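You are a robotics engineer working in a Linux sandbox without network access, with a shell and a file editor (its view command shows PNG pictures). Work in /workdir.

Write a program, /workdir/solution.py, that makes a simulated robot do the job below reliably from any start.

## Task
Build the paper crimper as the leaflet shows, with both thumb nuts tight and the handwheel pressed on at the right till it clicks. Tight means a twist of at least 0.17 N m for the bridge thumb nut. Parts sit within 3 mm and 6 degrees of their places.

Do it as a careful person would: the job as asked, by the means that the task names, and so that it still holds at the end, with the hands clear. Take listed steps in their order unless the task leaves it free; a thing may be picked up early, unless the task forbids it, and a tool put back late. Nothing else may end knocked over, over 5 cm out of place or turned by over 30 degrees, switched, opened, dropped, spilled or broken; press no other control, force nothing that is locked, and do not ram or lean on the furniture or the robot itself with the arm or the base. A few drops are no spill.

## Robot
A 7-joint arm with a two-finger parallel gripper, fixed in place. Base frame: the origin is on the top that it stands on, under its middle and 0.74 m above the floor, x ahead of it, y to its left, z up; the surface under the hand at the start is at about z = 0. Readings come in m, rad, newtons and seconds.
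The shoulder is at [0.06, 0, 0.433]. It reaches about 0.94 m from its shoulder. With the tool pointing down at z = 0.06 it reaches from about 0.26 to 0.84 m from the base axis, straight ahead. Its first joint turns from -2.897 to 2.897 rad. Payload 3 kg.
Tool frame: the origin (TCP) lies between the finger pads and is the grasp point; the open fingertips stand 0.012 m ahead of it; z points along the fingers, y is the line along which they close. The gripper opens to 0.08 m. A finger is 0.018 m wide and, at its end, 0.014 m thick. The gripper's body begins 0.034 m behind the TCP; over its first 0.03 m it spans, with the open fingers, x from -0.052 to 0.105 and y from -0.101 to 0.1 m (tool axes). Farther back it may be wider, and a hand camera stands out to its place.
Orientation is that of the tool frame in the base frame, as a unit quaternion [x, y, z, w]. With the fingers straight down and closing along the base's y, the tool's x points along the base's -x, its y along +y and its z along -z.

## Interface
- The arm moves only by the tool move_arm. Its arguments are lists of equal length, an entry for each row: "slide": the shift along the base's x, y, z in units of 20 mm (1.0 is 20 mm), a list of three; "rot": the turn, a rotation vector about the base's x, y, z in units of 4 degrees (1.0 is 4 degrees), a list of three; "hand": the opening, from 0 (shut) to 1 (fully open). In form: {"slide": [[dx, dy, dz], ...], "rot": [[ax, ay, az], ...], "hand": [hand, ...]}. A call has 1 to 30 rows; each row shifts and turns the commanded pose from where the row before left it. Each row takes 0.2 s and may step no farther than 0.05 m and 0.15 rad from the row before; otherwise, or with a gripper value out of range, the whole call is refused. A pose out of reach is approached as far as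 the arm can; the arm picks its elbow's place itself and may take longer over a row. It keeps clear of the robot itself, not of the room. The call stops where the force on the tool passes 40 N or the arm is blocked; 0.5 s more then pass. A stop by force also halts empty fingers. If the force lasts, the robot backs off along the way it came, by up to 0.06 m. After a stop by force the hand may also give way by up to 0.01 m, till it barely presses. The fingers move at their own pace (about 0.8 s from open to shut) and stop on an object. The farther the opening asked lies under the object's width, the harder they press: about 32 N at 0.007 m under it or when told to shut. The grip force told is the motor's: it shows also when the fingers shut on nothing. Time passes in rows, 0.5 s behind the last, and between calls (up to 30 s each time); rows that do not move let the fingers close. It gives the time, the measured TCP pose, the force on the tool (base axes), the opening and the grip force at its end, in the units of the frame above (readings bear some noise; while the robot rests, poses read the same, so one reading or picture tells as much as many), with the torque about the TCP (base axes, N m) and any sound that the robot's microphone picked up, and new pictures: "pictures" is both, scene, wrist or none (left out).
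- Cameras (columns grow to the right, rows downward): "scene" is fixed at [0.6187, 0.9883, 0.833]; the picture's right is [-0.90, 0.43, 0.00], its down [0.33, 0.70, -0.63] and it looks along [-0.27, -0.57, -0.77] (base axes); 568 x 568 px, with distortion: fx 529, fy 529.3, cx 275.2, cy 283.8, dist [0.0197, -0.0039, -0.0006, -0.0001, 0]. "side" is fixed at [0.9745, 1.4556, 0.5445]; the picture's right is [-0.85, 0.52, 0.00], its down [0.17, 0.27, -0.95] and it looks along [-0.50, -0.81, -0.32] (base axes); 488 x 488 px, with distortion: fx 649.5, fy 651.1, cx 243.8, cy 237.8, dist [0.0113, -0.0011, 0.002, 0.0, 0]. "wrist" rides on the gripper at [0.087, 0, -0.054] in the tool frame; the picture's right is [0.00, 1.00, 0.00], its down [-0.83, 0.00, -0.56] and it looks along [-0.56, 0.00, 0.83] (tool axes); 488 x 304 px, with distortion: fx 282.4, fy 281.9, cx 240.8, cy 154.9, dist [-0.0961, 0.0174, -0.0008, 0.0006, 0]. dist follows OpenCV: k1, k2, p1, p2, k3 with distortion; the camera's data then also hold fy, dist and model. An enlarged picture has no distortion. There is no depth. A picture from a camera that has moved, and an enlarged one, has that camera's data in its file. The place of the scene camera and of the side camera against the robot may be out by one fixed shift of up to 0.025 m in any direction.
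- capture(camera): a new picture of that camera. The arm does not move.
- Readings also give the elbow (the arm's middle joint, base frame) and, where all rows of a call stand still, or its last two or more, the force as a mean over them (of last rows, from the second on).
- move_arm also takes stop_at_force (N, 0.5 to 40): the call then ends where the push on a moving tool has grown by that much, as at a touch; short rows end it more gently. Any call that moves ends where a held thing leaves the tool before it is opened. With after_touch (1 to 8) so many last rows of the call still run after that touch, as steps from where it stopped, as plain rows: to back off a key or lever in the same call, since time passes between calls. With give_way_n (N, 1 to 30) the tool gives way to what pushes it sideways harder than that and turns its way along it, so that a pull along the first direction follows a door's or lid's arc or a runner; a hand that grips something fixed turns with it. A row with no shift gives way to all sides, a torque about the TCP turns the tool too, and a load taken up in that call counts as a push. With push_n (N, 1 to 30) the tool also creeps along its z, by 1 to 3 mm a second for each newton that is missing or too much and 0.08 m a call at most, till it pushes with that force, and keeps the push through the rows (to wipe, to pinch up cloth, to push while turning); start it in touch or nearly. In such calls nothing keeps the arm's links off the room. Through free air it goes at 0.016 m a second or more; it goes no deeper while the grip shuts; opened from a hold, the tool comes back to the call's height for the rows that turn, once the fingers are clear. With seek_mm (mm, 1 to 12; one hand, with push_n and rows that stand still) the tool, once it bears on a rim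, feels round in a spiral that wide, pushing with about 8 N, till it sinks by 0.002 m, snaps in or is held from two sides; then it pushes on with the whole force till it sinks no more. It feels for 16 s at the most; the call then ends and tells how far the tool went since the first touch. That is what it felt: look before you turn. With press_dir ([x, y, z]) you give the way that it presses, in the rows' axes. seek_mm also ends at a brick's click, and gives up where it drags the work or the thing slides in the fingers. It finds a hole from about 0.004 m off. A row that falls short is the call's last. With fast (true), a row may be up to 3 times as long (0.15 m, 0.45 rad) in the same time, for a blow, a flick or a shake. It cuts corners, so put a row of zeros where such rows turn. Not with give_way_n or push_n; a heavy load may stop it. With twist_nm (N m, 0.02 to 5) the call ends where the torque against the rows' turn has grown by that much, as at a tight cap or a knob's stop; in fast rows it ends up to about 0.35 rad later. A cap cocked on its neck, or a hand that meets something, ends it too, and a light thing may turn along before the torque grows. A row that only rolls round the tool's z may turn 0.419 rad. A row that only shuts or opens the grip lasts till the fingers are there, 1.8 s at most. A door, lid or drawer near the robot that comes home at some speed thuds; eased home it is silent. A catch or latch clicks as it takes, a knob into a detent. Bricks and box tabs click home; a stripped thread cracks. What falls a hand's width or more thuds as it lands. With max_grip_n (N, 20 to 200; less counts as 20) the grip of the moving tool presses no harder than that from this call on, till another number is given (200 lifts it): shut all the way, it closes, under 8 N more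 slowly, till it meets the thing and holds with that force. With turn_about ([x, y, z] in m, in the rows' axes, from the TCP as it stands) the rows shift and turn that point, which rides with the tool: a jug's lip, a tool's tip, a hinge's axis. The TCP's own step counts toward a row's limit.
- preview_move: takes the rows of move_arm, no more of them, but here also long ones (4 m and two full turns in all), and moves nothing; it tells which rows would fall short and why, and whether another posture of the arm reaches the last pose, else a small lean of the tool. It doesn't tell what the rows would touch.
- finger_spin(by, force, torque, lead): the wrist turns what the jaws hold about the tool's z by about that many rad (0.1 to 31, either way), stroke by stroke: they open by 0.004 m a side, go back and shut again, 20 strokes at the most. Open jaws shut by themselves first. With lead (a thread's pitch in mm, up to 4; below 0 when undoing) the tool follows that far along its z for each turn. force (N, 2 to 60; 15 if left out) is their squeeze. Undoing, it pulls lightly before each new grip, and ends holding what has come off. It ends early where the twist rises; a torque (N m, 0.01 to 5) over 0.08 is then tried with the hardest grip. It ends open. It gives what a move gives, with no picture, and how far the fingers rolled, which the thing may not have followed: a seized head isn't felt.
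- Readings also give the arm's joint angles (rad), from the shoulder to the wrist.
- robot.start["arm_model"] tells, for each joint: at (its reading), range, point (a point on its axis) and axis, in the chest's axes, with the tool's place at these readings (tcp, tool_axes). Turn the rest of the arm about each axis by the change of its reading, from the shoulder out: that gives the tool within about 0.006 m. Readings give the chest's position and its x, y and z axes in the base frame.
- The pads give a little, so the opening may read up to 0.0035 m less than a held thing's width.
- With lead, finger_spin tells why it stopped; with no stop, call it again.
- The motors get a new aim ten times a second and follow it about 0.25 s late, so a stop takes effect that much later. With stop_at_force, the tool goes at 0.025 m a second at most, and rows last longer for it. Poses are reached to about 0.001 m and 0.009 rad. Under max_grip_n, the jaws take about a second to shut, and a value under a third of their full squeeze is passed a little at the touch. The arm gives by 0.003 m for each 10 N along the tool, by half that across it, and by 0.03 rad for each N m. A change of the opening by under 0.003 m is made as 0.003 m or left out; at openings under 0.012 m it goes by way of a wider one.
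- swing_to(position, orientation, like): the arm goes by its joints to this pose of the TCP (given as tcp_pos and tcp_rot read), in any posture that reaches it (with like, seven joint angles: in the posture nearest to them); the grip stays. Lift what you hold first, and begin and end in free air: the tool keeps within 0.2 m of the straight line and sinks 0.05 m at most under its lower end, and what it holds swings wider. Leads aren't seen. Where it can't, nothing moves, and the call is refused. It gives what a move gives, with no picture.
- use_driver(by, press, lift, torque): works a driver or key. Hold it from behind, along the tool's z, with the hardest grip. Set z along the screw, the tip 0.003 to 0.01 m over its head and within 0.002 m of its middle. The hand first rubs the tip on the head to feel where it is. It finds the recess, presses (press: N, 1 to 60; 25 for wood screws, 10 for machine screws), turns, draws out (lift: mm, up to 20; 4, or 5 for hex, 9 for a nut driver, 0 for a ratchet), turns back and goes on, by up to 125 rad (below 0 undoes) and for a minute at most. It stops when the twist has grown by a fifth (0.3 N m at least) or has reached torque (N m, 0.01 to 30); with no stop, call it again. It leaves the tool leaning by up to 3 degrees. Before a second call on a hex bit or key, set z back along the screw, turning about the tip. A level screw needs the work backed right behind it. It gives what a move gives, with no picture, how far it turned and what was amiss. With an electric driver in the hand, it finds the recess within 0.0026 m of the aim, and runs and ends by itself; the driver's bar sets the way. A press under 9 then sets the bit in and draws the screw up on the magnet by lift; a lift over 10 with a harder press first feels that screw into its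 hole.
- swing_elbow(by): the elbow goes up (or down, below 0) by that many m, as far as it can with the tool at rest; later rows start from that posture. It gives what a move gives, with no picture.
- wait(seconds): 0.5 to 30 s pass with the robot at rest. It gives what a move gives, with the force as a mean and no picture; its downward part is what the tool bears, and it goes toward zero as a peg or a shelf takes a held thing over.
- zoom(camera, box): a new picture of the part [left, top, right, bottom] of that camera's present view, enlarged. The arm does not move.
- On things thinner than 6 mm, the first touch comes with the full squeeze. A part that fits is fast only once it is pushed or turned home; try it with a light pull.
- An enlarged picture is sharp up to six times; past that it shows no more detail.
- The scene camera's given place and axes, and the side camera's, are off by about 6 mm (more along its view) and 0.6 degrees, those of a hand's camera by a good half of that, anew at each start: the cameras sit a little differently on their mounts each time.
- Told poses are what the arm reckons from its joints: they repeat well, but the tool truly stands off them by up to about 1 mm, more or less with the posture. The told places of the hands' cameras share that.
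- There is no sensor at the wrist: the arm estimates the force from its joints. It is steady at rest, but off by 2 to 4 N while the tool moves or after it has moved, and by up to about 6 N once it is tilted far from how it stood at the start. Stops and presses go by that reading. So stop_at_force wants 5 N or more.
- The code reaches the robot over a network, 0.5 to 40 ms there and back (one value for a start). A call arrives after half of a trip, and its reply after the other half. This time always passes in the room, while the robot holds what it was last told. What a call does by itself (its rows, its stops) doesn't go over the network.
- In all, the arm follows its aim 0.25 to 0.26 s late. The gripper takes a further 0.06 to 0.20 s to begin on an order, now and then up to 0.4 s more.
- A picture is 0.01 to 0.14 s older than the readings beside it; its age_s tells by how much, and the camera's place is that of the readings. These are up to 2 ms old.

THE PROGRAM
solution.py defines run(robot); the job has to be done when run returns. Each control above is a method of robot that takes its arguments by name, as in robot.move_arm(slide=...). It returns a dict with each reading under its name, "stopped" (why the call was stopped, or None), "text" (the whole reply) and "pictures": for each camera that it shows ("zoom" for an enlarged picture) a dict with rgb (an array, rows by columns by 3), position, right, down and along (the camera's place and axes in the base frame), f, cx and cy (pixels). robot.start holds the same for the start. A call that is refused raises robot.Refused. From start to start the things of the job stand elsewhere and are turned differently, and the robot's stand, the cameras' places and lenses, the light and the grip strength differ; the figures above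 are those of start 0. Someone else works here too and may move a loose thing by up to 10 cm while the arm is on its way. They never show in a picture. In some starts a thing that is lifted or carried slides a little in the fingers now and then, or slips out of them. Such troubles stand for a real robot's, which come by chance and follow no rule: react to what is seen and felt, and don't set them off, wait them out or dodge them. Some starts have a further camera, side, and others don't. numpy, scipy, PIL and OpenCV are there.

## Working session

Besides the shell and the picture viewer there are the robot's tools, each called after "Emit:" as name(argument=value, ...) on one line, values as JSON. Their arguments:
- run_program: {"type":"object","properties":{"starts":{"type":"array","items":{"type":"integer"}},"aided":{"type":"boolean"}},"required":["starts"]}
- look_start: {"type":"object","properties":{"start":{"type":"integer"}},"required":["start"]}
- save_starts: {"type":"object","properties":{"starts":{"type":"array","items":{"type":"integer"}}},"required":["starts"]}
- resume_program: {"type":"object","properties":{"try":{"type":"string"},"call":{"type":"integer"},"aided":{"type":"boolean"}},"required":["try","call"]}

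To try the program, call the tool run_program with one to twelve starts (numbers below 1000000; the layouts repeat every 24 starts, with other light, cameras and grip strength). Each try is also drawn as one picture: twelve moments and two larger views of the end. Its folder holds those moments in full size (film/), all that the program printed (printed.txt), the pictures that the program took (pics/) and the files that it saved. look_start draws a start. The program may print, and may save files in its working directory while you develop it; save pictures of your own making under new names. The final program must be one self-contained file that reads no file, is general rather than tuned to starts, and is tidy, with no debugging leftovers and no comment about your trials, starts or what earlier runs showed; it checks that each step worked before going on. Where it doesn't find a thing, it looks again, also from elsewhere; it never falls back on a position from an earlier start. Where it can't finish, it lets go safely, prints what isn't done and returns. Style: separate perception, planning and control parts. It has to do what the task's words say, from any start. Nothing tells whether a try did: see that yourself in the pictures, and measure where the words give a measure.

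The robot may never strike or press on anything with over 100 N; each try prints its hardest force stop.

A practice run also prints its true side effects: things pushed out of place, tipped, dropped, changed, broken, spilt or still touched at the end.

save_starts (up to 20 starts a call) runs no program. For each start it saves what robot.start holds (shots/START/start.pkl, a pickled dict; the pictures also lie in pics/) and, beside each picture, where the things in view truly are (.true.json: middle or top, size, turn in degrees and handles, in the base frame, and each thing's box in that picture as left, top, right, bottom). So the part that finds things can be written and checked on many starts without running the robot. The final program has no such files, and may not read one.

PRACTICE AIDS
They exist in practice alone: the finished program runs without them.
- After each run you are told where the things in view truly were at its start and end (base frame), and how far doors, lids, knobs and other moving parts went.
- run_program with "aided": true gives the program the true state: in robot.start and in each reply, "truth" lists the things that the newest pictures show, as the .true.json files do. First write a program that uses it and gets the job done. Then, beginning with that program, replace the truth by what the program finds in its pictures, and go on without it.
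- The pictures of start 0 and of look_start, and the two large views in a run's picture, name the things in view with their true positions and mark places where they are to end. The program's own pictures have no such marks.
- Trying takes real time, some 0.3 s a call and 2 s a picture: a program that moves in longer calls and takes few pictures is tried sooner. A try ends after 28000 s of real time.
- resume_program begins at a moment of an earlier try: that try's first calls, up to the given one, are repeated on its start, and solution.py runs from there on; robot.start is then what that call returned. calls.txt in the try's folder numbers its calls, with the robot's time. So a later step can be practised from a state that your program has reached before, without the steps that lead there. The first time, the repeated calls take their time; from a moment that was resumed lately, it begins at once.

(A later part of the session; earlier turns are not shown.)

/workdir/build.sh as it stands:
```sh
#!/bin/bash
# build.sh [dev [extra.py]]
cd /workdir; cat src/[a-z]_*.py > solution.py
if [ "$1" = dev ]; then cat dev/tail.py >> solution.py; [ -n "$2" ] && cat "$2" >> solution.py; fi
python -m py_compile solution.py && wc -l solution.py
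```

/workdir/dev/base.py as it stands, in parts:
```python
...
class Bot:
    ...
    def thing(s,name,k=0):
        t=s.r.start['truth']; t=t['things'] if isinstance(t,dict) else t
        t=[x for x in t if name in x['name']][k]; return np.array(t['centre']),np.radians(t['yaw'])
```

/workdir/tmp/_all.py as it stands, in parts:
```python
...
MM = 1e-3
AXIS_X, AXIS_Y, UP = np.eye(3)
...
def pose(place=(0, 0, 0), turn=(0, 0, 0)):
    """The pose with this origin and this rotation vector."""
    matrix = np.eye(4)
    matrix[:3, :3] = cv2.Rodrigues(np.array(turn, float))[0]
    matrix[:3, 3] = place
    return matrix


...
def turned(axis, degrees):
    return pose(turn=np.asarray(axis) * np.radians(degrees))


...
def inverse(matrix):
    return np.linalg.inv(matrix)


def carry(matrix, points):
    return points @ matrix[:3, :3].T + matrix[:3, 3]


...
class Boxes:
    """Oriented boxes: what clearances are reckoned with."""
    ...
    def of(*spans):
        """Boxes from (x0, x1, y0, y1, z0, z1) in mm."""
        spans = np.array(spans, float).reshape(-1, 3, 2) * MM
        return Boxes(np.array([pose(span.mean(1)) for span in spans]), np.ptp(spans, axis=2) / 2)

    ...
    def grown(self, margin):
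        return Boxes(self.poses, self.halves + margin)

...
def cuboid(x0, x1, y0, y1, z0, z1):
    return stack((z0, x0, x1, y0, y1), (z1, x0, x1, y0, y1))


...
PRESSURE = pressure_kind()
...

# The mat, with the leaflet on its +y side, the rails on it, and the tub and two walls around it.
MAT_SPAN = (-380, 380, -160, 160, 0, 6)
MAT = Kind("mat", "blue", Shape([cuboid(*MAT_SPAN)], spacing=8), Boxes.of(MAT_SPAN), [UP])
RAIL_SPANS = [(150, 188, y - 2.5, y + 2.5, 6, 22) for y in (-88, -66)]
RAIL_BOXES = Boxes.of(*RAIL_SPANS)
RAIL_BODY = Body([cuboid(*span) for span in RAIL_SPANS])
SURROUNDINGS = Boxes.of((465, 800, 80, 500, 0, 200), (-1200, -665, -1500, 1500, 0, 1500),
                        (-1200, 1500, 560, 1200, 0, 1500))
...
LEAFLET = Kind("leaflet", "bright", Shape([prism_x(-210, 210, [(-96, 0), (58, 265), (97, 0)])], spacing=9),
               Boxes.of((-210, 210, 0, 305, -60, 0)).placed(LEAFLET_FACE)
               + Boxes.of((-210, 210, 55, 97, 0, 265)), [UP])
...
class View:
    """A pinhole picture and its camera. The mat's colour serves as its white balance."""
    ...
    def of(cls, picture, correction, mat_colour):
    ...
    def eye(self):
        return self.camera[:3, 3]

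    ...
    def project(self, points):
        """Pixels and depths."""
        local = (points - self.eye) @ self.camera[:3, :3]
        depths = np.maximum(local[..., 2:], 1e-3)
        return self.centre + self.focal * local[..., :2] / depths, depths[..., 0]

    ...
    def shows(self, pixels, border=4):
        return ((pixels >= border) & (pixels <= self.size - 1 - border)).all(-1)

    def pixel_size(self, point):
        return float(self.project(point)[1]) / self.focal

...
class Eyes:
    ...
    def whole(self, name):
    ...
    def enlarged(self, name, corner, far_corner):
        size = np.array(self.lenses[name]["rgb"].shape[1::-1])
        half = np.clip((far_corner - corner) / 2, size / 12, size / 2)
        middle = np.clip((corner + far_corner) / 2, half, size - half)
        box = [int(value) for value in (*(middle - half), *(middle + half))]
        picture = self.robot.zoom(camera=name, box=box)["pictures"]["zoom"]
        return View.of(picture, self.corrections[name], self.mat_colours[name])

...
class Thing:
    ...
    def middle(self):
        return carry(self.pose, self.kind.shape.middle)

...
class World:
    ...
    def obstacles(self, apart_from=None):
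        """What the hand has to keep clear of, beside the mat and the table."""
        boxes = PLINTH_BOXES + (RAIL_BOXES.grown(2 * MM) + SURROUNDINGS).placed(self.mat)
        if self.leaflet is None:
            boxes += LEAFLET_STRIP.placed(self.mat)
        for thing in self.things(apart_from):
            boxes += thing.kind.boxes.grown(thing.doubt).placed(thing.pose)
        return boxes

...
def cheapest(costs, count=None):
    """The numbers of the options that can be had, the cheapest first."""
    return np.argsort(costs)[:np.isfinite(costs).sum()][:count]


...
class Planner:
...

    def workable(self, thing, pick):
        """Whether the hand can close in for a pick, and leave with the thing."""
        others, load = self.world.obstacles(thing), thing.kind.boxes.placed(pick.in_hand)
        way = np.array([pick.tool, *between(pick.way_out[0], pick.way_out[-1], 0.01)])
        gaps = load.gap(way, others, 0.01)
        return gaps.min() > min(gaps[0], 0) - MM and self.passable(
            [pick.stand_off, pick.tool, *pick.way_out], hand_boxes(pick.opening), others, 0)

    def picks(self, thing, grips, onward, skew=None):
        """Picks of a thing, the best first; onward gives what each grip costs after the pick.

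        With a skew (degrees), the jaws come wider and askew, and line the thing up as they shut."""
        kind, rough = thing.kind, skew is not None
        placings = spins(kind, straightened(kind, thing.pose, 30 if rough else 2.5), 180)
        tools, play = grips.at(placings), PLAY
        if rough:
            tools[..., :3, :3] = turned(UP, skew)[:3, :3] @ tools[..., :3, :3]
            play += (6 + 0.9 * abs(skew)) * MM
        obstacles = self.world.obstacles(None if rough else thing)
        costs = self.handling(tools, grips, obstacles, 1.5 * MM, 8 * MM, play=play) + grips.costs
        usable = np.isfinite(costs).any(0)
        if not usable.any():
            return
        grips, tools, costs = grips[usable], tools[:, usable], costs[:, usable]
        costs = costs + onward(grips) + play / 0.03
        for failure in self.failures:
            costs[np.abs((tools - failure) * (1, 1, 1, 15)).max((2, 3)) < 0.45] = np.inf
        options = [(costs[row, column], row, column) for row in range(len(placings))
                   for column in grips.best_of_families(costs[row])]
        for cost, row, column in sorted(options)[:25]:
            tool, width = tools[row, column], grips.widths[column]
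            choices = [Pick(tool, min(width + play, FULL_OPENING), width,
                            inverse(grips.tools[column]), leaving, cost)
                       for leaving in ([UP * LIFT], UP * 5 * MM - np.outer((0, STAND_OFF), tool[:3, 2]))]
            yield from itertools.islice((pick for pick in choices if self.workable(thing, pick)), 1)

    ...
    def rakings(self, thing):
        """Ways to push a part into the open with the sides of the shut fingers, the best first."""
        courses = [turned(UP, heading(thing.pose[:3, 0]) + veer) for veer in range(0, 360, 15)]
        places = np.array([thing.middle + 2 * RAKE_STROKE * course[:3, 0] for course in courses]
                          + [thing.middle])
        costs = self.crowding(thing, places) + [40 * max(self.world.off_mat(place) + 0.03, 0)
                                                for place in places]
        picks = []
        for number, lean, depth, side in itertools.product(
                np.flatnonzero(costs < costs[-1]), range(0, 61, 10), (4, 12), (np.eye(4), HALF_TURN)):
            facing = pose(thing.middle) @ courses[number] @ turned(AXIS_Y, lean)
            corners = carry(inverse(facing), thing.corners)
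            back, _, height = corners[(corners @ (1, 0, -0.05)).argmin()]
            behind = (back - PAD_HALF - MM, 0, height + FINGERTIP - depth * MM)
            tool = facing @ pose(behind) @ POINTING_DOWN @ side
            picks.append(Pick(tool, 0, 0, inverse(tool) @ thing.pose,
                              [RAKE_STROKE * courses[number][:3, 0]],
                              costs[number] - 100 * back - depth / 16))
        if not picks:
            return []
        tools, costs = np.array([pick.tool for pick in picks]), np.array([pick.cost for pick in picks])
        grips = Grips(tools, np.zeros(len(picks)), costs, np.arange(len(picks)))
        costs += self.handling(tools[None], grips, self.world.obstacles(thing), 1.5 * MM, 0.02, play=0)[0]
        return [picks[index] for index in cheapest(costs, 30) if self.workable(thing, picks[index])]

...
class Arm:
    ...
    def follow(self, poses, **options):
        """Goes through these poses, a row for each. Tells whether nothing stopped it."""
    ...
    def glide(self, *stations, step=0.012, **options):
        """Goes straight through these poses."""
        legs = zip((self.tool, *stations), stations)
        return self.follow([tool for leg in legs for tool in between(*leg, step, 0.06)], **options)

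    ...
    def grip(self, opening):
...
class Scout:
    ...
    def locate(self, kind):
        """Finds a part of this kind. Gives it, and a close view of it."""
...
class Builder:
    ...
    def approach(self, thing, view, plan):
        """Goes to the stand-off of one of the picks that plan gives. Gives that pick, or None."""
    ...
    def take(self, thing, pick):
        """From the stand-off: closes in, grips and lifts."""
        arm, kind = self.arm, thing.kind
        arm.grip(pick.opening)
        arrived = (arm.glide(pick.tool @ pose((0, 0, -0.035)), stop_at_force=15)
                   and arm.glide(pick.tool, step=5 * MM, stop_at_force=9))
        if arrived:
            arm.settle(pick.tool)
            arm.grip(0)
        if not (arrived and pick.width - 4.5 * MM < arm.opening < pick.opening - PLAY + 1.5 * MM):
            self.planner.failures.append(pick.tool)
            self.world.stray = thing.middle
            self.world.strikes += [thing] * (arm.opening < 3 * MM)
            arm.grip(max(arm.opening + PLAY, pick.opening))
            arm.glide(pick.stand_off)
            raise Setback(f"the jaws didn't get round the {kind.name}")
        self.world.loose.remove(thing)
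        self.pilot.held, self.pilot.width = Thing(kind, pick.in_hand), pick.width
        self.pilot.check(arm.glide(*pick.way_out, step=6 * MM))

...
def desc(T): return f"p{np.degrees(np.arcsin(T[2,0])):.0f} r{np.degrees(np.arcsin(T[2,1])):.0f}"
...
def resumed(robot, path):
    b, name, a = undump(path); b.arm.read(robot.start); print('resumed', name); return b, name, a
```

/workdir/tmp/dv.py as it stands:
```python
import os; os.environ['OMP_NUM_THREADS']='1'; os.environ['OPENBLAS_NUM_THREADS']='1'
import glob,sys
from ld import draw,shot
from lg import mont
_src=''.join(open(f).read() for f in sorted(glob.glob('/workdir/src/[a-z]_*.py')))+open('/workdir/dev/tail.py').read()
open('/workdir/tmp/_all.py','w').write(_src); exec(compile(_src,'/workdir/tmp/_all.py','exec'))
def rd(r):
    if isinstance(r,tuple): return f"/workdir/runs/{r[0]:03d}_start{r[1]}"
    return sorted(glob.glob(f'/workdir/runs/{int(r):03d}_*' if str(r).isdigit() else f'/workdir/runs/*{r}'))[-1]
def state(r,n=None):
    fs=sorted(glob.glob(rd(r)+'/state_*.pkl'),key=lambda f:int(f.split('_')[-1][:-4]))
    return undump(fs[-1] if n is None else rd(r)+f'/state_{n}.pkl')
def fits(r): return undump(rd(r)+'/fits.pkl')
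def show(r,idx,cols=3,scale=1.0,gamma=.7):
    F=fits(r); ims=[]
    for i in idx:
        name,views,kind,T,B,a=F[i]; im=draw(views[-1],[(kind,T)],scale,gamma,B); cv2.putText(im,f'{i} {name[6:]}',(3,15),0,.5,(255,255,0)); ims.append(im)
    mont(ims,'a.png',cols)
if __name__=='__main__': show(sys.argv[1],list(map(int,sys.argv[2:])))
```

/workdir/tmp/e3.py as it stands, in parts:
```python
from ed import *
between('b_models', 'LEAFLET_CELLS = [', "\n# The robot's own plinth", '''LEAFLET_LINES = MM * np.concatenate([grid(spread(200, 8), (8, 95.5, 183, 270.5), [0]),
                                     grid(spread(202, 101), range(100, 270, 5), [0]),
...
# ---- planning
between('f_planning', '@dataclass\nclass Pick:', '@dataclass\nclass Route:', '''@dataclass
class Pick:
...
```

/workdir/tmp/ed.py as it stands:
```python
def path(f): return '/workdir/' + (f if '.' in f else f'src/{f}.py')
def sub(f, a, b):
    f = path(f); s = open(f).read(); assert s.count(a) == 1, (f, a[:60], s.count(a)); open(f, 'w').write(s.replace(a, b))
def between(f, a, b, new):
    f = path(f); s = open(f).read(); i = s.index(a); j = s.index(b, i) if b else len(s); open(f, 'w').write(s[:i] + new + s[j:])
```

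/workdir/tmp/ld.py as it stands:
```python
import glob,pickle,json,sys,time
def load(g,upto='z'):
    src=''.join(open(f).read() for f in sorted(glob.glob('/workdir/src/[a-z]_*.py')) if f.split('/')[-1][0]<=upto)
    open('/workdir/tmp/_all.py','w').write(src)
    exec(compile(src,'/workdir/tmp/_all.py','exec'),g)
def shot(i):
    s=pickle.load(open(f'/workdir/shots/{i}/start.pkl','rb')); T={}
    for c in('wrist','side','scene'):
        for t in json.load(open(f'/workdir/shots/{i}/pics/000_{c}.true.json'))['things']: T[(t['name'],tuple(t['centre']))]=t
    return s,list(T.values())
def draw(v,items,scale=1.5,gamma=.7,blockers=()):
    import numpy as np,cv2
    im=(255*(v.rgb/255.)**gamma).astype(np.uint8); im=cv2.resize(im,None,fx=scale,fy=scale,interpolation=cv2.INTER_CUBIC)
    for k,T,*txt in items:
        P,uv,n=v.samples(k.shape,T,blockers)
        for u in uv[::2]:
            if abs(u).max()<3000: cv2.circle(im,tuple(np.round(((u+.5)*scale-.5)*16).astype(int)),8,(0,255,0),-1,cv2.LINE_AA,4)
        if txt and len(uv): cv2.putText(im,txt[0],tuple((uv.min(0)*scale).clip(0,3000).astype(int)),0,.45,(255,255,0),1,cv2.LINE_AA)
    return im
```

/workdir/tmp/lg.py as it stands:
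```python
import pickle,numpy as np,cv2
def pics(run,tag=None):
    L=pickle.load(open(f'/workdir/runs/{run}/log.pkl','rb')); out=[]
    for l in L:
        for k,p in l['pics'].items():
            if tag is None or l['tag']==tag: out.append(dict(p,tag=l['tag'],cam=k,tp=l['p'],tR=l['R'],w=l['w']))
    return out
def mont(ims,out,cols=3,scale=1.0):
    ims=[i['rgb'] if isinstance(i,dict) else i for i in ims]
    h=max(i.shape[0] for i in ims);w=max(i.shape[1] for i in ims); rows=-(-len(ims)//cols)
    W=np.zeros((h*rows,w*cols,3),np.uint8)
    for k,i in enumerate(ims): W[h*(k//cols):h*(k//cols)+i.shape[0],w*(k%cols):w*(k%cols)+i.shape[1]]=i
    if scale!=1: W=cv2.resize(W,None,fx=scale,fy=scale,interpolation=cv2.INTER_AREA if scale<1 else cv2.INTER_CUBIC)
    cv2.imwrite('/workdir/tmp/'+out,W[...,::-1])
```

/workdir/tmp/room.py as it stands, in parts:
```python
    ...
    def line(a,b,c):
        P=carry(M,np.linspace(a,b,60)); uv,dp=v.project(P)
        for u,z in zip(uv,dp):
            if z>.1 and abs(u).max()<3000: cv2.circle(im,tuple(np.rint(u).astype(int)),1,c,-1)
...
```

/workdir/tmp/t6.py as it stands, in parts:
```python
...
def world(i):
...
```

Emit:
resume_program(try="035_start9", call=24, aided=true)

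```text
start 9: the program ran to its end; ended at 107 s after 114 calls; force stops 0; side effects: none; picture: runs/046_start9/film.png
truly, at the start (base frame, m): paper crimper frame middle [0.242, -0.256, 0.064], turned -167.0 degrees; silver drive roller middle [0.17, -0.028, 0.024], turned -11.0 degrees; gold top roller middle [0.174, -0.476, 0.024], turned 1.0 degrees; white bearing block middle [0.442, -0.376, 0.02], turned -149.0 degrees; black pressure block middle [0.301, -0.577, 0.014], turned 119.0 degrees; white bearing block middle [0.187, -0.139, 0.02], turned -128.0 degrees; black pressure block middle [0.359, 0.112, 0.014], turned 81.0 degrees; silver bridge middle [0.364, -0.454, 0.017], turned 91.0 degrees; black feed plate middle [0.403, -0.194, 0.019], turned 37.0 degrees; bridge thumb nut middle [0.292, -0.532, 0.012], turned -155.0 degrees; bridge thumb nut middle [0.301, 0.028, 0.012], turned -140.0 degrees; black handwheel middle [0.359, 0.022, 0.034], turned -91.0 degrees; paper crimper leaflet middle [-0.035, -0.367, 0.133], turned 94.0 degrees; blue project board middle [0.282, -0.255, 0.011], turned 91.0 degrees
truly, at the end (base frame, m): paper crimper frame middle [0.242, -0.256, 0.064], turned -167.0 degrees; silver drive roller middle [0.17, -0.028, 0.024], turned -11.0 degrees; gold top roller middle [0.174, -0.476, 0.024], turned 1.0 degrees; white bearing block middle [0.442, -0.376, 0.02], turned -149.0 degrees; black pressure block middle [0.301, -0.577, 0.014], turned 119.0 degrees; white bearing block middle [0.187, -0.139, 0.02], turned -128.0 degrees; black pressure block middle [0.359, 0.112, 0.014], turned 81.0 degrees; silver bridge middle [0.364, -0.454, 0.017], turned 91.0 degrees; black feed plate middle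 [0.403, -0.194, 0.019], turned 37.0 degrees; bridge thumb nut middle [0.292, -0.532, 0.012], turned -155.0 degrees; bridge thumb nut middle [0.301, 0.028, 0.012], turned -140.0 degrees; black handwheel middle [0.359, 0.022, 0.034], turned -91.0 degrees; blue project board middle [0.282, -0.255, 0.011], turned 91.0 degrees; paper crimper leaflet middle [-0.035, -0.367, 0.133], turned 94.0 degrees; grey basket middle [0.04, 0.35, 0.04], turned 0.0 degrees
resumed x
LIMIT 0 70 [16] gap [0, -1, -2, -4]
LIMIT 0 65 [16] gap [14, 11, 8, 6]
LIMIT 0 60 [6] gap [12, 10, 7, 5]
LIMIT 0 55 [] gap [15, 13, 11, 8]
LIMIT 0 50 [] gap [13, 10, 7, 4]
LIMIT 0 45 [] gap [0, -3, -6, -9]
LIMIT 1 50 [16] gap [14, 13, 13, 11]
LIMIT 1 45 [16] gap [11, 11, 10, 6]
LIMIT 1 40 [12] gap [9, 9, 6, 2]
1 35 no travel
1 30 no travel
calls 114 sim 106.4 cpu 1 wall 24
```

```bash
cd /workdir; grep -E "LIMIT|travel" $(ls -d runs/* | tail -1)/dev.txt | cut -c1-200; ls runs/044_start21/pics | tail -30 | tr '\n' ' '
```

```text
LIMIT 0 70 [16] gap [0, -1, -2, -4]
LIMIT 0 65 [16] gap [14, 11, 8, 6]
LIMIT 0 60 [6] gap [12, 10, 7, 5]
LIMIT 0 55 [] gap [15, 13, 11, 8]
LIMIT 0 50 [] gap [13, 10, 7, 4]
LIMIT 0 45 [] gap [0, -3, -6, -9]
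LIMIT 1 50 [16] gap [14, 13, 13, 11]
LIMIT 1 45 [16] gap [11, 11, 10, 6]
LIMIT 1 40 [12] gap [9, 9, 6, 2]
1 35 no travel
1 30 no travel
216_zoom.json 216_zoom.png 217_zoom.json 217_zoom.png 218_zoom.json 218_zoom.png 219_zoom.json 219_zoom.png 220_zoom.json 220_zoom.png 223_zoom.json 223_zoom.png 227_zoom.json 227_zoom.png 236_scene.json 236_scene.png 237_zoom.json 237_zoom.png 238_zoom.json 238_zoom.png 239_zoom.json 239_zoom.png 240_zoom.json 240_zoom.png 241_zoom.json 241_zoom.png 242_zoom.json 242_zoom.png 244_zoom.json 244_zoom.png 
```

```bash
cd /workdir/tmp; python - <<'EOF'
from dv import *
import json
rows=[]
for s in range(24):
    f=glob.glob(f'/workdir/shots/{s}/pics/*scene*.true.json')[0]; d=json.load(open(f)); d=d if isinstance(d,list) else d['things']
    m=[t for t in d if 'board' in t['name']][0]; M=pose(m['centre'])@turned(UP,m['yaw']); out=f'{s:2d} '
    for n in ('silver drive','gold top','silver bridge','handwheel','feed'):
        t=[t for t in d if n in t['name']]
        if t: t=t[0]; p=carry(inverse(M),np.array(t['centre'])); out+=f"| {p[0]*1e3:5.0f}{p[1]*1e3:5.0f} z{t['centre'][2]*1e3:3.0f} "+(f"{(t['yaw']-m['yaw']+90)%180-90:4.0f}" if 'bridge' in n else '')
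        else: out+='|      ---      '
    print(out)
ims=[cv2.imread(f)[...,::-1] for f in ['/workdir/runs/044_start21/pics/%s_zoom.png'%n for n in (218,219,220,223,227,244)]]
mont([cv2.resize(np.ascontiguousarray(i),(488,int(488*i.shape[0]/i.shape[1]))) for i in ims[:3]]+[cv2.resize(np.ascontiguousarray(i),(488,488*i.shape[0]//i.shape[1])) for i in ims[3:]],'a.png',3)
EOF
```

```text
Traceback (most recent call last):
  File "<stdin>", line 6, in <module>
IndexError: list index out of range
```

View /workdir/tmp/a.png

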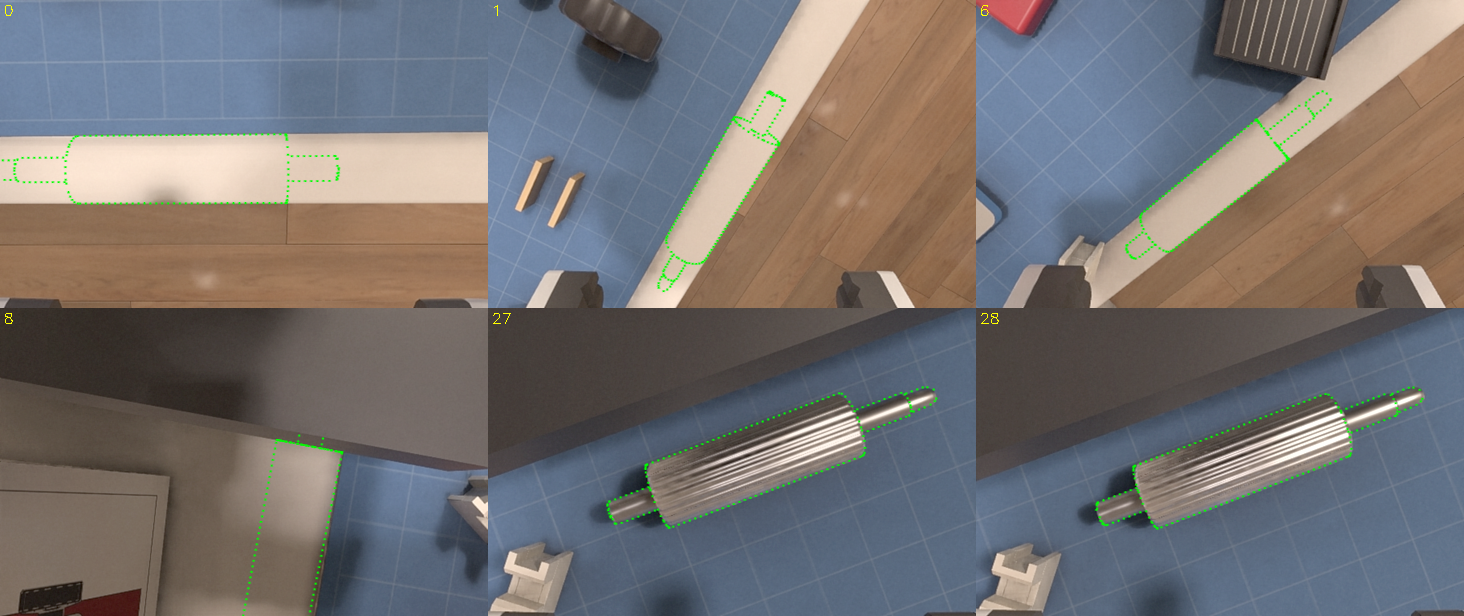

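```bash
cd /workdir/tmp; python - <<'EOF'
from dv import *
import json
for s in range(24):
    d=[]
    for f in glob.glob(f'/workdir/shots/{s}/pics/*.true.json'):
        e=json.load(open(f)); d+=e if isinstance(e,list) else e['things']
    m=[t for t in d if 'board' in t['name']]
    if not m: print(s,'no board'); continue
    m=m[0]; M=pose(m['centre'])@turned(UP,m['yaw']); out=f'{s:2d} '
    for n in ('silver drive','gold top','silver bridge','handwheel','feed'):
        t=[t for t in d if n in t['name']]
        if t: t=t[0]; p=carry(inverse(M),np.array(t['centre'])); out+=f"| {p[0]*1e3:5.0f}{p[1]*1e3:5.0f} z{t['centre'][2]*1e3:3.0f} "+(f"{(t['yaw']-m['yaw']+90)%180-90:4.0f}" if 'bridge' in n else '')
        else: out+='|      ---      '
    print(out)
ims=[cv2.imread(f)[...,::-1] for f in ['/workdir/runs/044_start21/pics/%s_zoom.png'%n for n in (218,219,220,223,227,244)]]
def fitim(i):
    o=np.zeros((400,488,3),np.uint8); k=min(488/i.shape[1],400/i.shape[0]); r=cv2.resize(np.ascontiguousarray(i),None,fx=k,fy=k); o[:r.shape[0],:r.shape[1]]=r[:400,:488]; return (255*(o/255)**.7).astype(np.uint8)
mont([fitim(i) for i in ims],'a.png',3)
EOF
```

```text
0 no board
1 no board
 2 |   228  111 z 24 |  -219  110 z 24 |  -199  -80 z 17    0|   276  -79 z 34 |   169 -143 z 19 
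3 no board
4 no board
 5 |   228  110 z 24 |  -219  110 z 24 |  -200  -80 z 17    0|   276  -80 z 34 |   147 -143 z 19 
 6 |   228  110 z 24 |  -219  110 z 24 |  -200  -80 z 17    0|   276  -80 z 34 |   170  -80 z 20 
 7 |   228  111 z 24 |  -221  109 z 24 |  -199  -81 z 17    0|   277  -78 z 34 |   120 -107 z 19 
8 no board
 9 |   229  108 z 24 |  -219  112 z 24 |  -200  -79 z 17    0|   276  -82 z 34 |    59 -122 z 19 
10 |   228  109 z 24 |  -219  111 z 24 |  -200  -79 z 17    0|   276  -81 z 34 |   356   -2 z 19 
11 no board
12 |   227  111 z 24 |  -221  108 z 24 |  -199  -82 z 17    0|   277  -78 z 34 |   201  -48 z 19 
13 no board
14 |   228  110 z 24 |  -220  110 z 24 |  -199  -81 z 17    0|   277  -79 z 34 |   279  241 z 13 
15 |   228  110 z 24 |  -220  110 z 24 |  -199  -81 z 17    0|   276  -80 z 34 |   349 -115 z 19 
16 |   228  110 z 24 |  -220  110 z 24 |  -200  -80 z 17    0|   276  -80 z 34 |    64  147 z 19 
17 |   229  108 z 24 |  -219  112 z 24 |  -200  -79 z 17    0|   276  -83 z 34 |   197  -28 z 19 
18 |   229  109 z 24 |  -219  112 z 24 |  -200  -78 z 17    0|   276  -82 z 34 |    96  148 z 19 
19 |   228  110 z 24 |  -220  110 z 24 |  -200  -80 z 17    0|   276  -80 z 34 |   191  -15 z 19 
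20 no board
21 |   228  111 z 24 |  -220  110 z 24 |  -199  -81 z 17    0|   277  -79 z 34 |   177   23 z 19 
22 |   228  110 z 24 |  -220  110 z 24 |  -200  -80 z 17    0|   276  -80 z 34 |   145  -50 z 19 
23 no board
```

View /workdir/tmp/a.png

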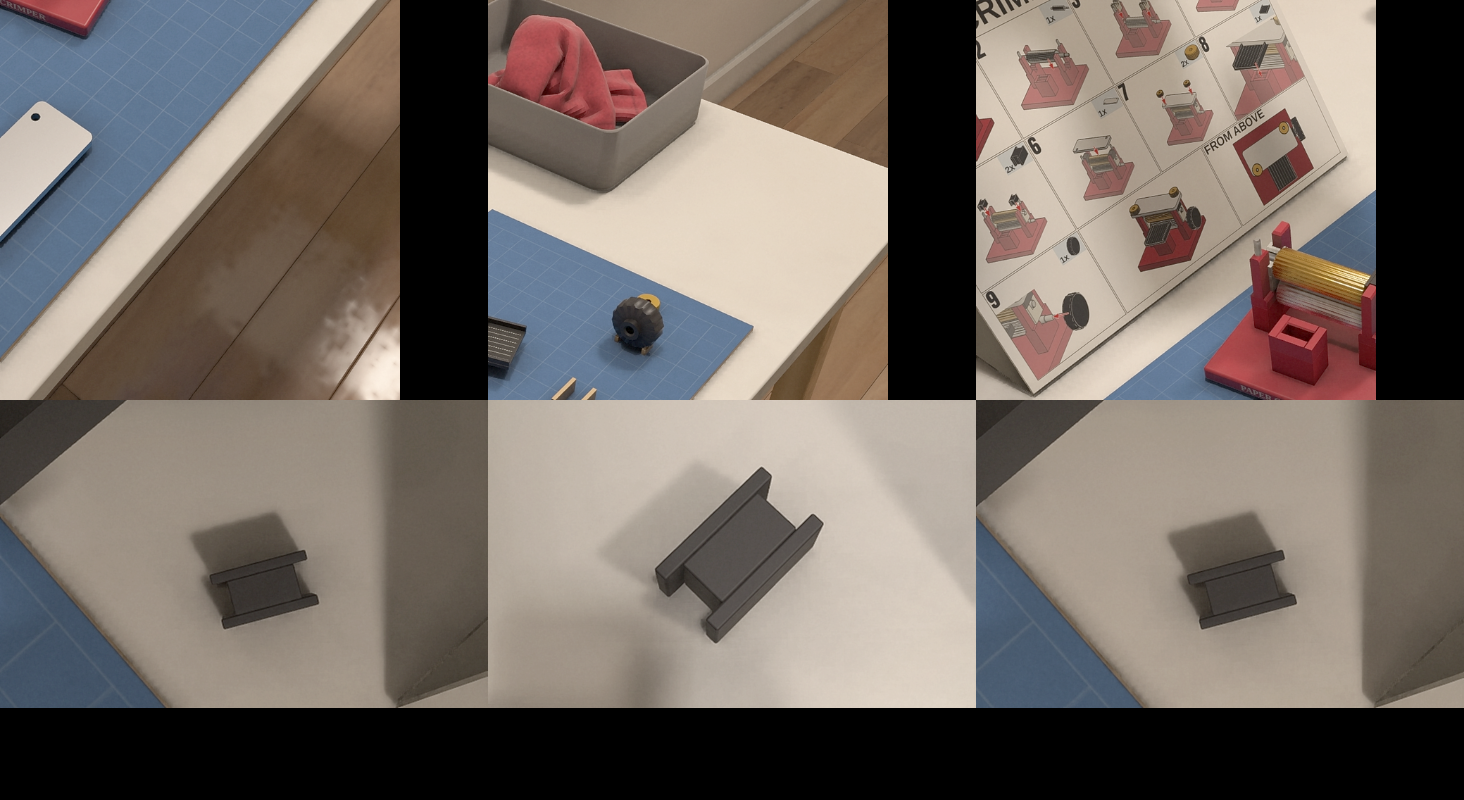

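```bash
cd /workdir/tmp; cat > st.py <<'EOF'
from dv import *
import json
b,_,a=state((41,18),414); W=b.world; E=b.scout.eyes
def load(f):
    j=json.load(open(f[:-4]+'.json')); j['rgb']=np.ascontiguousarray(cv2.imread(f)[...,::-1]); return j
SP=eval(sys.argv[1])
fs=[f for f in sorted(glob.glob(rd((41,18))+'/pics/*_zoom.png'),key=lambda f:int(f.split('/')[-1].split('_')[0])) if int(f.split('/')[-1].split('_')[0])>414]
ims=[]
for c in ((228,110),(-220,110),(-200,-80),(276,-80)):
    p=carry(W.mat,np.array([[*c,10]])*MM); best=[]
    for f in fs:
        j=load(f); cam='scene' if np.linalg.norm(np.array(j['position'])-E.lenses['scene']['position'])<.01 else 'wrist'
        v=View.of(j,E.corrections[cam],E.mat_colours[cam]); px,d=v.project(p)
        if d[0]>0 and v.shows(px,40)[0]: best.append((v.pixel_size(p[0]),f,v))
    best.sort(key=lambda x:x[0])
    for _,f,v in best[:1]+best[2:3]:
        px=v.project(p)[0][0]; k=400/(0.11/v.pixel_size(p[0])); M=np.array([[k,0,200-k*px[0]],[0,k,200-k*px[1]]]); im=cv2.warpAffine((255*(v.rgb/255)**.7).astype(np.uint8),M,(400,400),flags=cv2.INTER_CUBIC)
        for s in SP:
            q=v.project(carry(W.mat,cuboid(*s)*MM))[0]@M[:,:2].T+M[:,2]
            for i in range(8):
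                for bit in (1,2,4):
                    if not i&bit and np.abs(q).max()<3000: cv2.line(im,tuple(np.rint(q[i]).astype(int)),tuple(np.rint(q[i|bit]).astype(int)),(0,255,0),1)
        ims.append(im)
mont(ims,'a.png',4)
EOF
python st.py "[(200,256,98,122,6,13),(-250,-190,98,122,6,13),(-240,-160,-98,-62,6,13.5),(262,290,-92,-68,6,13)]"
```

```text
(no output)
```

View /workdir/tmp/a.png

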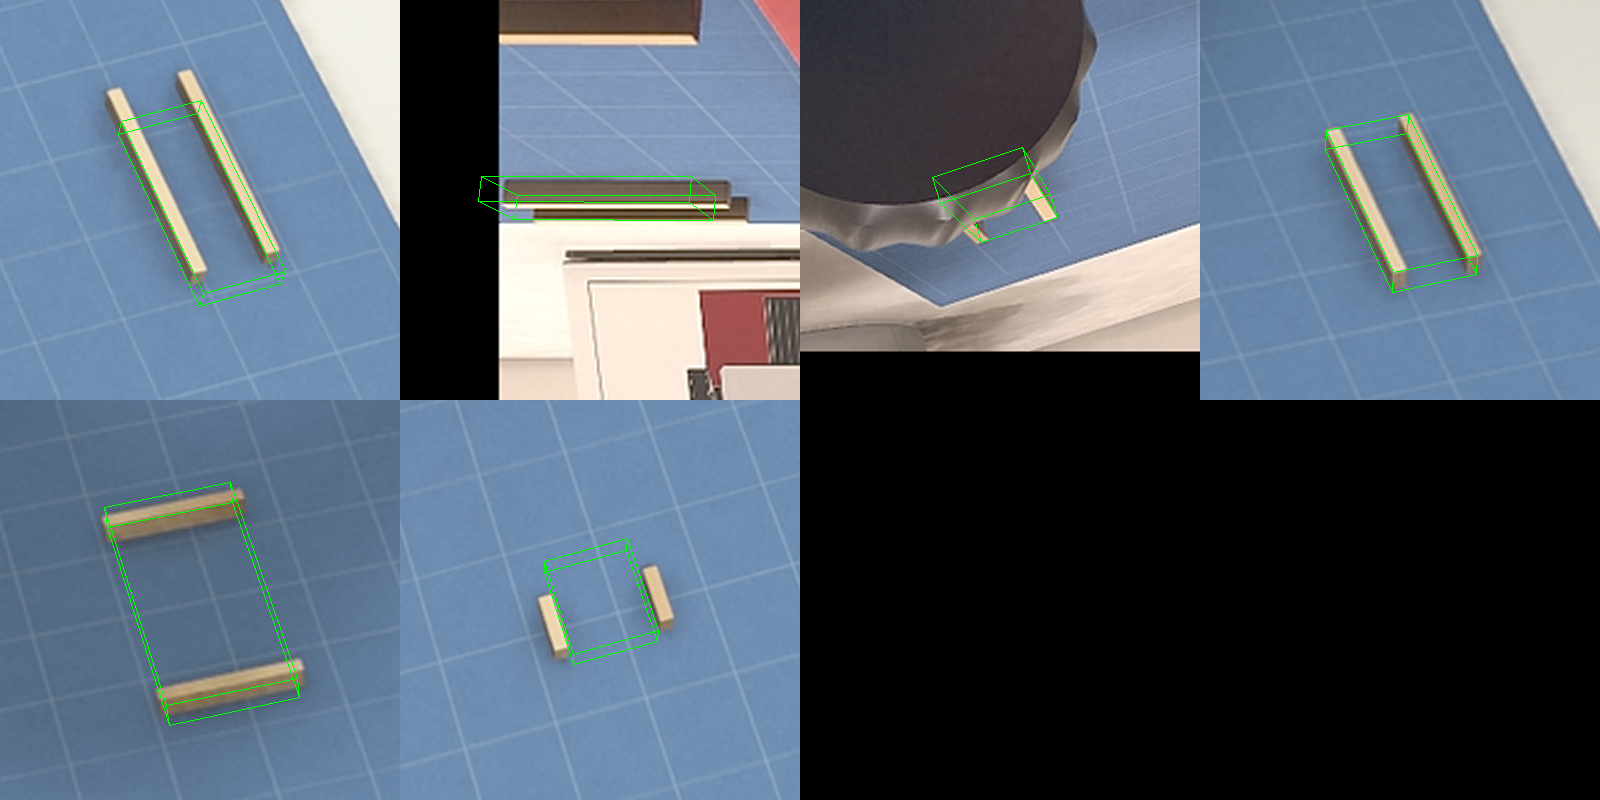

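```bash
cd /workdir/tmp; cat > e.py <<'EOF'
from ed import *
sub('b_models','''# The mat, with the leaflet on its +y side, the rails on it, and the tub and two walls around it.
''','''# The mat, with the rails and stands that are fixed on it, the leaflet on its +y side, and the tub
# and two walls around it.
''')
sub('b_models','''RAIL_BOXES = Boxes.of(*RAIL_SPANS)
''','''STAND_BOXES = Boxes.of(*RAIL_SPANS).grown(2 * MM) + Boxes.of(
    (190, 250, 98, 122, 6, 13), (-250, -190, 98, 122, 6, 13), (-240, -160, -100, -60, 6, 13.5),
    (272, 288, -96.5, -63.5, 6, 12))
''')
sub('e_world','(RAIL_BOXES.grown(2 * MM) + SURROUNDINGS)','(STAND_BOXES + SURROUNDINGS)')
sub('f_planning','range(0, 61, 10), (4, 12), (np.eye(4)','range(0, 66, 5), (12, 6), (np.eye(4)')
sub('f_planning','costs[number] - 100 * back - depth / 16))','costs[number] - 100 * back + lean / 15 - depth / 2))')
sub('f_planning','''        for failure in self.failures:
            costs[np.abs((tools - failure) * (1, 1, 1, 15)).max((2, 3)) < 0.45] = np.inf
''','''        costs[self.have_failed(tools)] = np.inf
''')
sub('f_planning','''    def workable(self''','''    def have_failed(self, tools):
        """For each tool pose, whether a pick much like it has failed."""
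        differences = np.subtract(tools[..., None, :, :], np.reshape(self.failures, (-1, 4, 4)))
        return (np.abs(differences * (1, 1, 1, 15)) < 0.45).all((-2, -1)).any(-1)

    def workable(self''')
sub('f_planning','''        return [picks[index] for index in cheapest(costs, 30) if''','''        costs[self.have_failed(tools)] += 2
        return [picks[index] for index in cheapest(costs, 30) if''')
sub('i_job','''        self.world.stray = thing.middle
        arm.grip(0)
''','''        self.world.stray = thing.middle
        self.planner.failures.append(pick.tool)
        arm.grip(0)
''')
EOF
python e.py; W="rake" python hard.py 9;  W="useful free" python hard.py 21 14 19; cat why.py | head -30; cat bf9.py
```

```text
== 9 silver drive roller [169. -28.  24.] [-0.  0.  1.]
rake 0s
    yaw90 p50 r0 at[156. -28.  43.] w0/0 skew0 out[40.  0.  0.] c4.9 gap3.8 plinth3.8 route 11
    yaw90 p55 r0 at[157. -28.  44.] w0/0 skew0 out[40.  0.  0.] c5.2 gap8.5 plinth13.6 route 11
    yaw90 p60 r0 at[158. -28.  44.] w0/0 skew0 out[40.  0.  0.] c5.6 gap5.4 plinth14.2 route 11
    yaw-90 p-40 r-0 at[152. -28.  40.] w0/0 skew0 out[40.  0.  0.] c4.2 gap1.7 plinth1.7 route 11
    yaw-90 p-45 r-0 at[157. -28.  45.] w0/0 skew0 out[40.  0.  0.] c7.6 gap11.2 plinth11.2 route 11
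    yaw90 p50 r0 at[161. -28.  47.] w0/0 skew0 out[40.  0.  0.] c7.9 gap8.4 plinth8.4 route 11
    yaw90 p55 r0 at[162. -28.  47.] w0/0 skew0 out[40.  0.  0.] c8.2 gap12.1 plinth13.6 route 11
    yaw90 p60 r0 at[163. -28.  47.] w0/0 skew0 out[40.  0.  0.] c8.6 gap9.1 plinth14.5 route 11
    yaw-90 p-40 r-0 at[156. -28.  45.] w0/0 skew0 out[40.  0.  0.] c7.2 gap7.7 plinth7.7 route 11
== 21 black pressure block [199. -79.   8.] [-0. -0.  1.]
useful 1s
free 1s
    yaw20 p50 r0 at[194. -89.  17.] w16/73 skew45 out[ 16. -43.  44.] c6.8 gap2.9 plinth3.7 route 11
== 14 feed plate [536. 488.  12.] [0. 0. 1.]
useful 3s
    yaw114 p20 r0 at[536. 488.  20.] w56/66 skew0 out[ 0.  0. 25.] c3.2 gap16.9 plinth30.0 route 11
    yaw-66 p-20 r-0 at[536. 488.  20.] w56/66 skew0 out[ 0.  0. 25.] c4.5 gap20.0 plinth30.0 route 11
    yaw-66 p-20 r-0 at[536. 488.  20.] w56/66 skew0 out[ 0.  0. 25.] c2.7 gap20.0 plinth30.0 route 11
    yaw114 p20 r0 at[536. 488.  20.] w56/66 skew0 out[ 0.  0. 25.] c3.1 gap16.9 plinth30.0 route 11
free 5s
    yaw99 p20 r0 at[536. 488.  20.] w56/80 skew15 out[ 0.  0. 25.] c2.3 gap20.0 plinth30.0 route 11
    yaw-81 p-20 r-0 at[536. 488.  20.] w56/80 skew15 out[ 0.  0. 25.] c2.5 gap20.0 plinth30.0 route 11
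    yaw-66 p-20 r-0 at[536. 488.  20.] w56/66 skew0 out[ 0.  0. 25.] c2.7 gap20.0 plinth30.0 route 11
    yaw-81 p-30 r-0 at[525. 483.  27.] w56/80 skew15 out[ 0.  0. 25.] c2.9 gap20.0 plinth30.0 route 11
    yaw-66 p-20 r-0 at[536. 488.  20.] w56/72 skew0 out[ 0.  0. 25.] c2.9 gap20.0 plinth30.0 route 11
    yaw99 p30 r0 at[525. 483.  27.] w56/80 skew15 out[ 0.  0. 25.] c2.9 gap20.0 plinth30.0 route 11
    yaw114 p20 r0 at[536. 488.  20.] w56/66 skew0 out[ 0.  0. 25.] c3.1 gap16.9 plinth30.0 route 11
    yaw84 p20 r0 at[533. 486.  23.] w56/80 skew30 out[ 0.  0. 25.] c3.2 gap20.0 plinth30.0 route 11
== 19 gold top roller [210. 180.  24.] [0. 0. 1.]
useful 4s
    yaw180 p50 r0 at[210. 205.  25.] w28/38 skew0 out[ 0.  0. 25.] c4.5 gap4.3 plinth4.3 route 11
    yaw180 p40 r0 at[210. 212.  31.] w28/38 skew0 out[ 0.  0. 25.] c5.2 gap1.8 plinth1.8 route 11
    yaw180 p60 r0 at[210. 208.  29.] w28/38 skew0 out[ 0.  0. 25.] c5.7 gap6.9 plinth11.6 route 11
    yaw180 p38 r15 at[212. 212.  31.] w28/38 skew15 out[ 0.  0. 25.] c5.9 gap1.8 plinth1.8 route 11
free 4s
    yaw165 p40 r0 at[210. 207.  25.] w28/57 skew15 out[ 0.  0. 25.] c3.9 gap13.0 plinth13.0 route 11
    yaw150 p20 r0 at[210. 195.  22.] w28/71 skew30 out[ 0.  0. 25.] c4.1 gap5.2 plinth5.2 route 11
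    yaw150 p30 r0 at[210. 185.  23.] w28/71 skew30 out[ 0.  0. 25.] c4.1 gap4.0 plinth4.0 route 11
    yaw-30 p-20 r0 at[210. 195.  22.] w28/71 skew30 out[ 0.  0. 25.] c4.1 gap5.2 plinth5.2 route 11
    yaw-45 p-20 r0 at[210. 180.  24.] w28/80 skew45 out[ 0.  0. 25.] c4.2 gap9.4 plinth9.4 route 11
    yaw165 p30 r0 at[210. 207.  31.] w28/57 skew15 out[ 0.  0. 25.] c4.3 gap5.8 plinth5.8 route 11
    yaw135 p30 r0 at[210. 182.  27.] w28/80 skew45 out[ 0.  0. 25.] c4.3 gap10.6 plinth14.4 route 11
    yaw180 p50 r0 at[210. 212.  24.] w28/38 skew0 out[ 0.  0. 25.] c4.3 gap6.9 plinth9.3 route 11
from hard import *
def why(W,P,th,level=True,top=14):
    kind=th.kind; g=grips_of(kind); placings=spins(kind,straightened(kind,th.pose),180); ob=W.obstacles(th)
    tools=(np.array(placings)[:,None]@g.tools); lean,roll=1+tools[...,2,2],tools[...,2,1]**2
    rows=[]
    mat = MAT.boxes.grown(np.array([3, 3, 0]) * MM).placed(W.mat)
    for r in range(len(placings)):
      for f in np.unique(g.families):
        idx=np.flatnonzero(g.families==f)
        if lean[r,idx[0]]>1.0 or roll[r,idx[0]]>.6: continue
        hand=hand_boxes(g.widths[idx[0]]+PLAY); T=tools[r,idx]
        above=np.minimum(hand.lowest(T),hand.gap(T,mat,4*MM)); ok=above>1.5*MM
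        if not ok.any(): continue
        T=T[ok]; gaps=hand.gap(T,ob,0.02); k=gaps.argmax(); 
        worst=int(np.argmin([hand.gap(T[k:k+1],Boxes(ob.poses[i:i+1],ob.halves[i:i+1]),0.02)[0] for i in range(len(ob.poses))]))
        q,s=P.kinematics.solve(T[k:k+1]); room=P.elbow_room(q,ob)[0]
        rows.append((min(gaps[k],room),f"{desc2(T[k])} w{g.widths[idx[0]]*1e3:.0f} gap {gaps[k]*1e3:.1f} (box {worst}) strain {s[0]:.1f} room {room*1e3:.0f} q{np.round(q[0],2)}"))
    for _,l in sorted(rows,key=lambda r:-r[0])[:top]: print('  ',l)
if __name__=='__main__':
  for k in map(int,sys.argv[1:]):
    b,W,P,step,th=case(*CASES[k]); print('==',k)
    if k==14: th.pose=shifted(straightened(th.kind,th.pose,10),UP*0.0017)
    why(W,P,th)
from hard import *
b,W,P,step,th=case(9); print(np.round(th.pose,3)); print([(t.kind.name,np.round(t.middle*1e3)) for t in W.neighbours(th,.25)], np.round(W.mat[:3,3]*1e3), heading(W.mat[:3,0]))
own=Boxes.of((-42,42,-14,14,-7,7),(-42,42,-7,7,-14,14),(-42,42,-11.5,11.5,-11.5,11.5),(-62,78,-5,5,-5,5)).placed(straightened(th.kind,th.pose))
ob=W.obstacles(th); hand=hand_boxes(.08); ax=th.pose[:3,0]; R=[]
T=np.array([shifted(turned(UP,yaw)@POINTING_DOWN@turned(AXIS_Y,p)@turned(AXIS_X,r), th.middle*(1,1,0)+ax*s+UP*z+np.cross(UP,ax)*o) for yaw in range(0,360,10) for p in range(-70,71,10) for r in(0,15,-15) for s in np.arange(-.045,.046,.01) for z in (.022,.027,.031) for o in (-.01,0,.01) if abs(p)>=20])
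T=T[np.abs(T[:,:3,1]@ax)<.83]; T=T[hand.lowest(T)>.0075]; print(len(T))
g=np.concatenate([hand.gap(c,PLINTH_BOXES,.02) for c in np.array_split(T,40)]); T,g=T[g>0],g[g>0]
g2=np.concatenate([hand.gap(c,own,.01) for c in np.array_split(T,20)]); k=g2>.001; T,g,g2=T[k],g[k],g2[k]
g3=hand.gap(T,ob,.02); q,s=P.kinematics.solve(T); room=P.elbow_room(q,ob); k=np.isfinite(s)&(room>.005); print(len(T),k.sum())
for i in sorted(np.flatnonzero(k),key=lambda i:-min(g[i],3*g2[i]))[:14]: print(desc2(T[i]),f'plinth{g[i]*1e3:.1f} own{g2[i]*1e3:.1f} all{g3[i]*1e3:.1f} s{s[i]:.1f} room{room[i]*1e3:.0f}')
```

```bash
cd /workdir; cat > dev/p21.py <<'EOF'
def DEV(robot):
    b, _, a = resumed(robot, '/workdir/runs/041_start21/state_158.pkl'); arm = b.arm; W = b.world
    W.leaflet = Thing(LEAFLET, pose((.457, .033, 0)) @ turned(UP, 3), doubt=4*MM)
    th, view = b.scout.locate(PRESSURE)
    pick = b.approach(th, view, b.planner.freeing_picks); print(desc(pick.tool), np.round(pick.tool[:3, 3], 4))
    arm.grip(pick.opening); arm.glide(pick.tool @ pose((0, 0, -0.024)))
    f0 = None
    for d in range(-22, 1, 2):
        arm.follow([pick.tool @ pose((0, 0, d * MM))] * 3); o = robot.log[-1][2]; f, t = np.array(o['ft_force']), np.array(o['ft_torque'])
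        if f0 is None: f0, t0 = f, t
        print(d, np.round(arm.tool[:3, 3], 4), np.round((f - f0) @ arm.tool[:3, :3], 1), np.round((t - t0) @ arm.tool[:3, :3], 2), np.round(f - f0, 1))
        if np.linalg.norm(f - f0) > 12: break
    for cam in ('scene', 'side'):
        v = b.scout.eyes.whole(cam); p = v.project(th.middle[None])[0][0]; b.scout.eyes.enlarged(cam, p - 80, p + 80)
    b.scout.eyes.whole('wrist')
    arm.glide(pick.stand_off)
EOF
./build.sh dev dev/p21.py
```

```text
2832 solution.py
```

Emit:
resume_program(try="041_start21", call=158)

```text
start 21: the program ran to its end; ended at 278 s after 25 calls; force stops 0; side effects: none; picture: runs/047_start21/film.png
truly, at the start (base frame, m): paper crimper frame middle [0.437, -0.227, 0.064], turned -75.0 degrees; silver drive roller middle [0.676, -0.164, 0.024], turned -100.0 degrees; gold top roller middle [0.228, -0.173, 0.024], turned -87.0 degrees; white bearing block middle [0.172, -0.303, 0.02], turned -114.0 degrees; black pressure block middle [0.199, -0.08, 0.008], turned -25.0 degrees; white bearing block middle [0.568, -0.151, 0.02], turned -35.0 degrees; black pressure block middle [0.804, -0.205, 0.014], turned -94.0 degrees; silver bridge middle [0.252, -0.363, 0.017], turned 1.0 degrees; black feed plate middle [0.627, -0.253, 0.019], turned 18.0 degrees; bridge thumb nut middle [0.18, -0.265, 0.012], turned 1.0 degrees; bridge thumb nut middle [0.785, -0.336, 0.012], turned 69.0 degrees; black handwheel middle [0.728, -0.353, 0.034], turned 179.0 degrees; blue project board middle [0.45, -0.279, 0.011], turned 1.0 degrees
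truly, at the end (base frame, m): paper crimper frame middle [0.437, -0.227, 0.064], turned -75.0 degrees; silver drive roller middle [0.456, -0.231, 0.056], turned 15.0 degrees; gold top roller middle [0.454, -0.222, 0.084], turned 14.0 degrees; white bearing block middle [0.441, -0.173, 0.076], turned -75.0 degrees; black pressure block middle [0.199, -0.08, 0.008], turned -25.0 degrees; white bearing block middle [0.466, -0.272, 0.076], turned -76.0 degrees; black pressure block middle [0.467, -0.273, 0.098], turned -75.0 degrees; silver bridge middle [0.252, -0.363, 0.017], turned 1.0 degrees; black feed plate middle [0.627, -0.253, 0.019], turned 18.0 degrees; bridge thumb nut middle [0.18, -0.265, 0.012], turned 1.0 degrees; bridge thumb nut middle [0.784, -0.336, 0.012], turned 69.0 degrees; black handwheel middle [0.728, -0.353, 0.034], turned 179.0 degrees; blue project board middle [0.45, -0.279, 0.011], turned 1.0 degrees; paper crimper leaflet middle [0.457, 0.033, 0.133], turned 3.0 degrees
resumed do
p50 r0 [ 0.1943 -0.0885  0.0163]
-22 [ 0.2002 -0.1043  0.03  ] [0. 0. 0.] [0. 0. 0.] [0. 0. 0.]
-20 [ 0.2001 -0.1025  0.0292] [ 0.3  0.5 -0.1] [ 0.05 -0.06 -0.04] [0.4 0.3 0.3]
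-18 [ 0.199  -0.1013  0.028 ] [ 0.6 -0.2  0.4] [ 0.04 -0.03 -0.02] [-0.4  0.6  0.2]
-16 [ 0.1981 -0.1001  0.027 ] [ 0.8 -0.5  0.3] [ 0.02 -0.07 -0.01] [-0.7  0.5  0.4]
-14 [ 0.1981 -0.0989  0.0249] [ 1.2 -0.7  0.6] [-0.06 -0.14  0.06] [-1.1  0.9  0.6]
-12 [ 0.1967 -0.0972  0.0238] [ 1.5 -1.   0.1] [-0.05 -0.05 -0.03] [-1.3  0.6  1.1]
-10 [ 0.1974 -0.0954  0.0237] [ 3.2 -2.2 -2.5] [-0.15 -0.29  0.  ] [-2.1 -0.6  4. ]
-8 [ 0.1971 -0.0954  0.0227] [ 6.  -0.9 -7.9] [-0.09 -0.69 -0.07] [-0.1 -2.2  9.7]
-6 [ 0.1972 -0.0953  0.0226] [ 11.3  -0.5 -15.3] [ 0.13 -1.31 -0.14] [ 0.9 -4.  18.6]
calls 25 sim 277.6 cpu 5 wall 23
```

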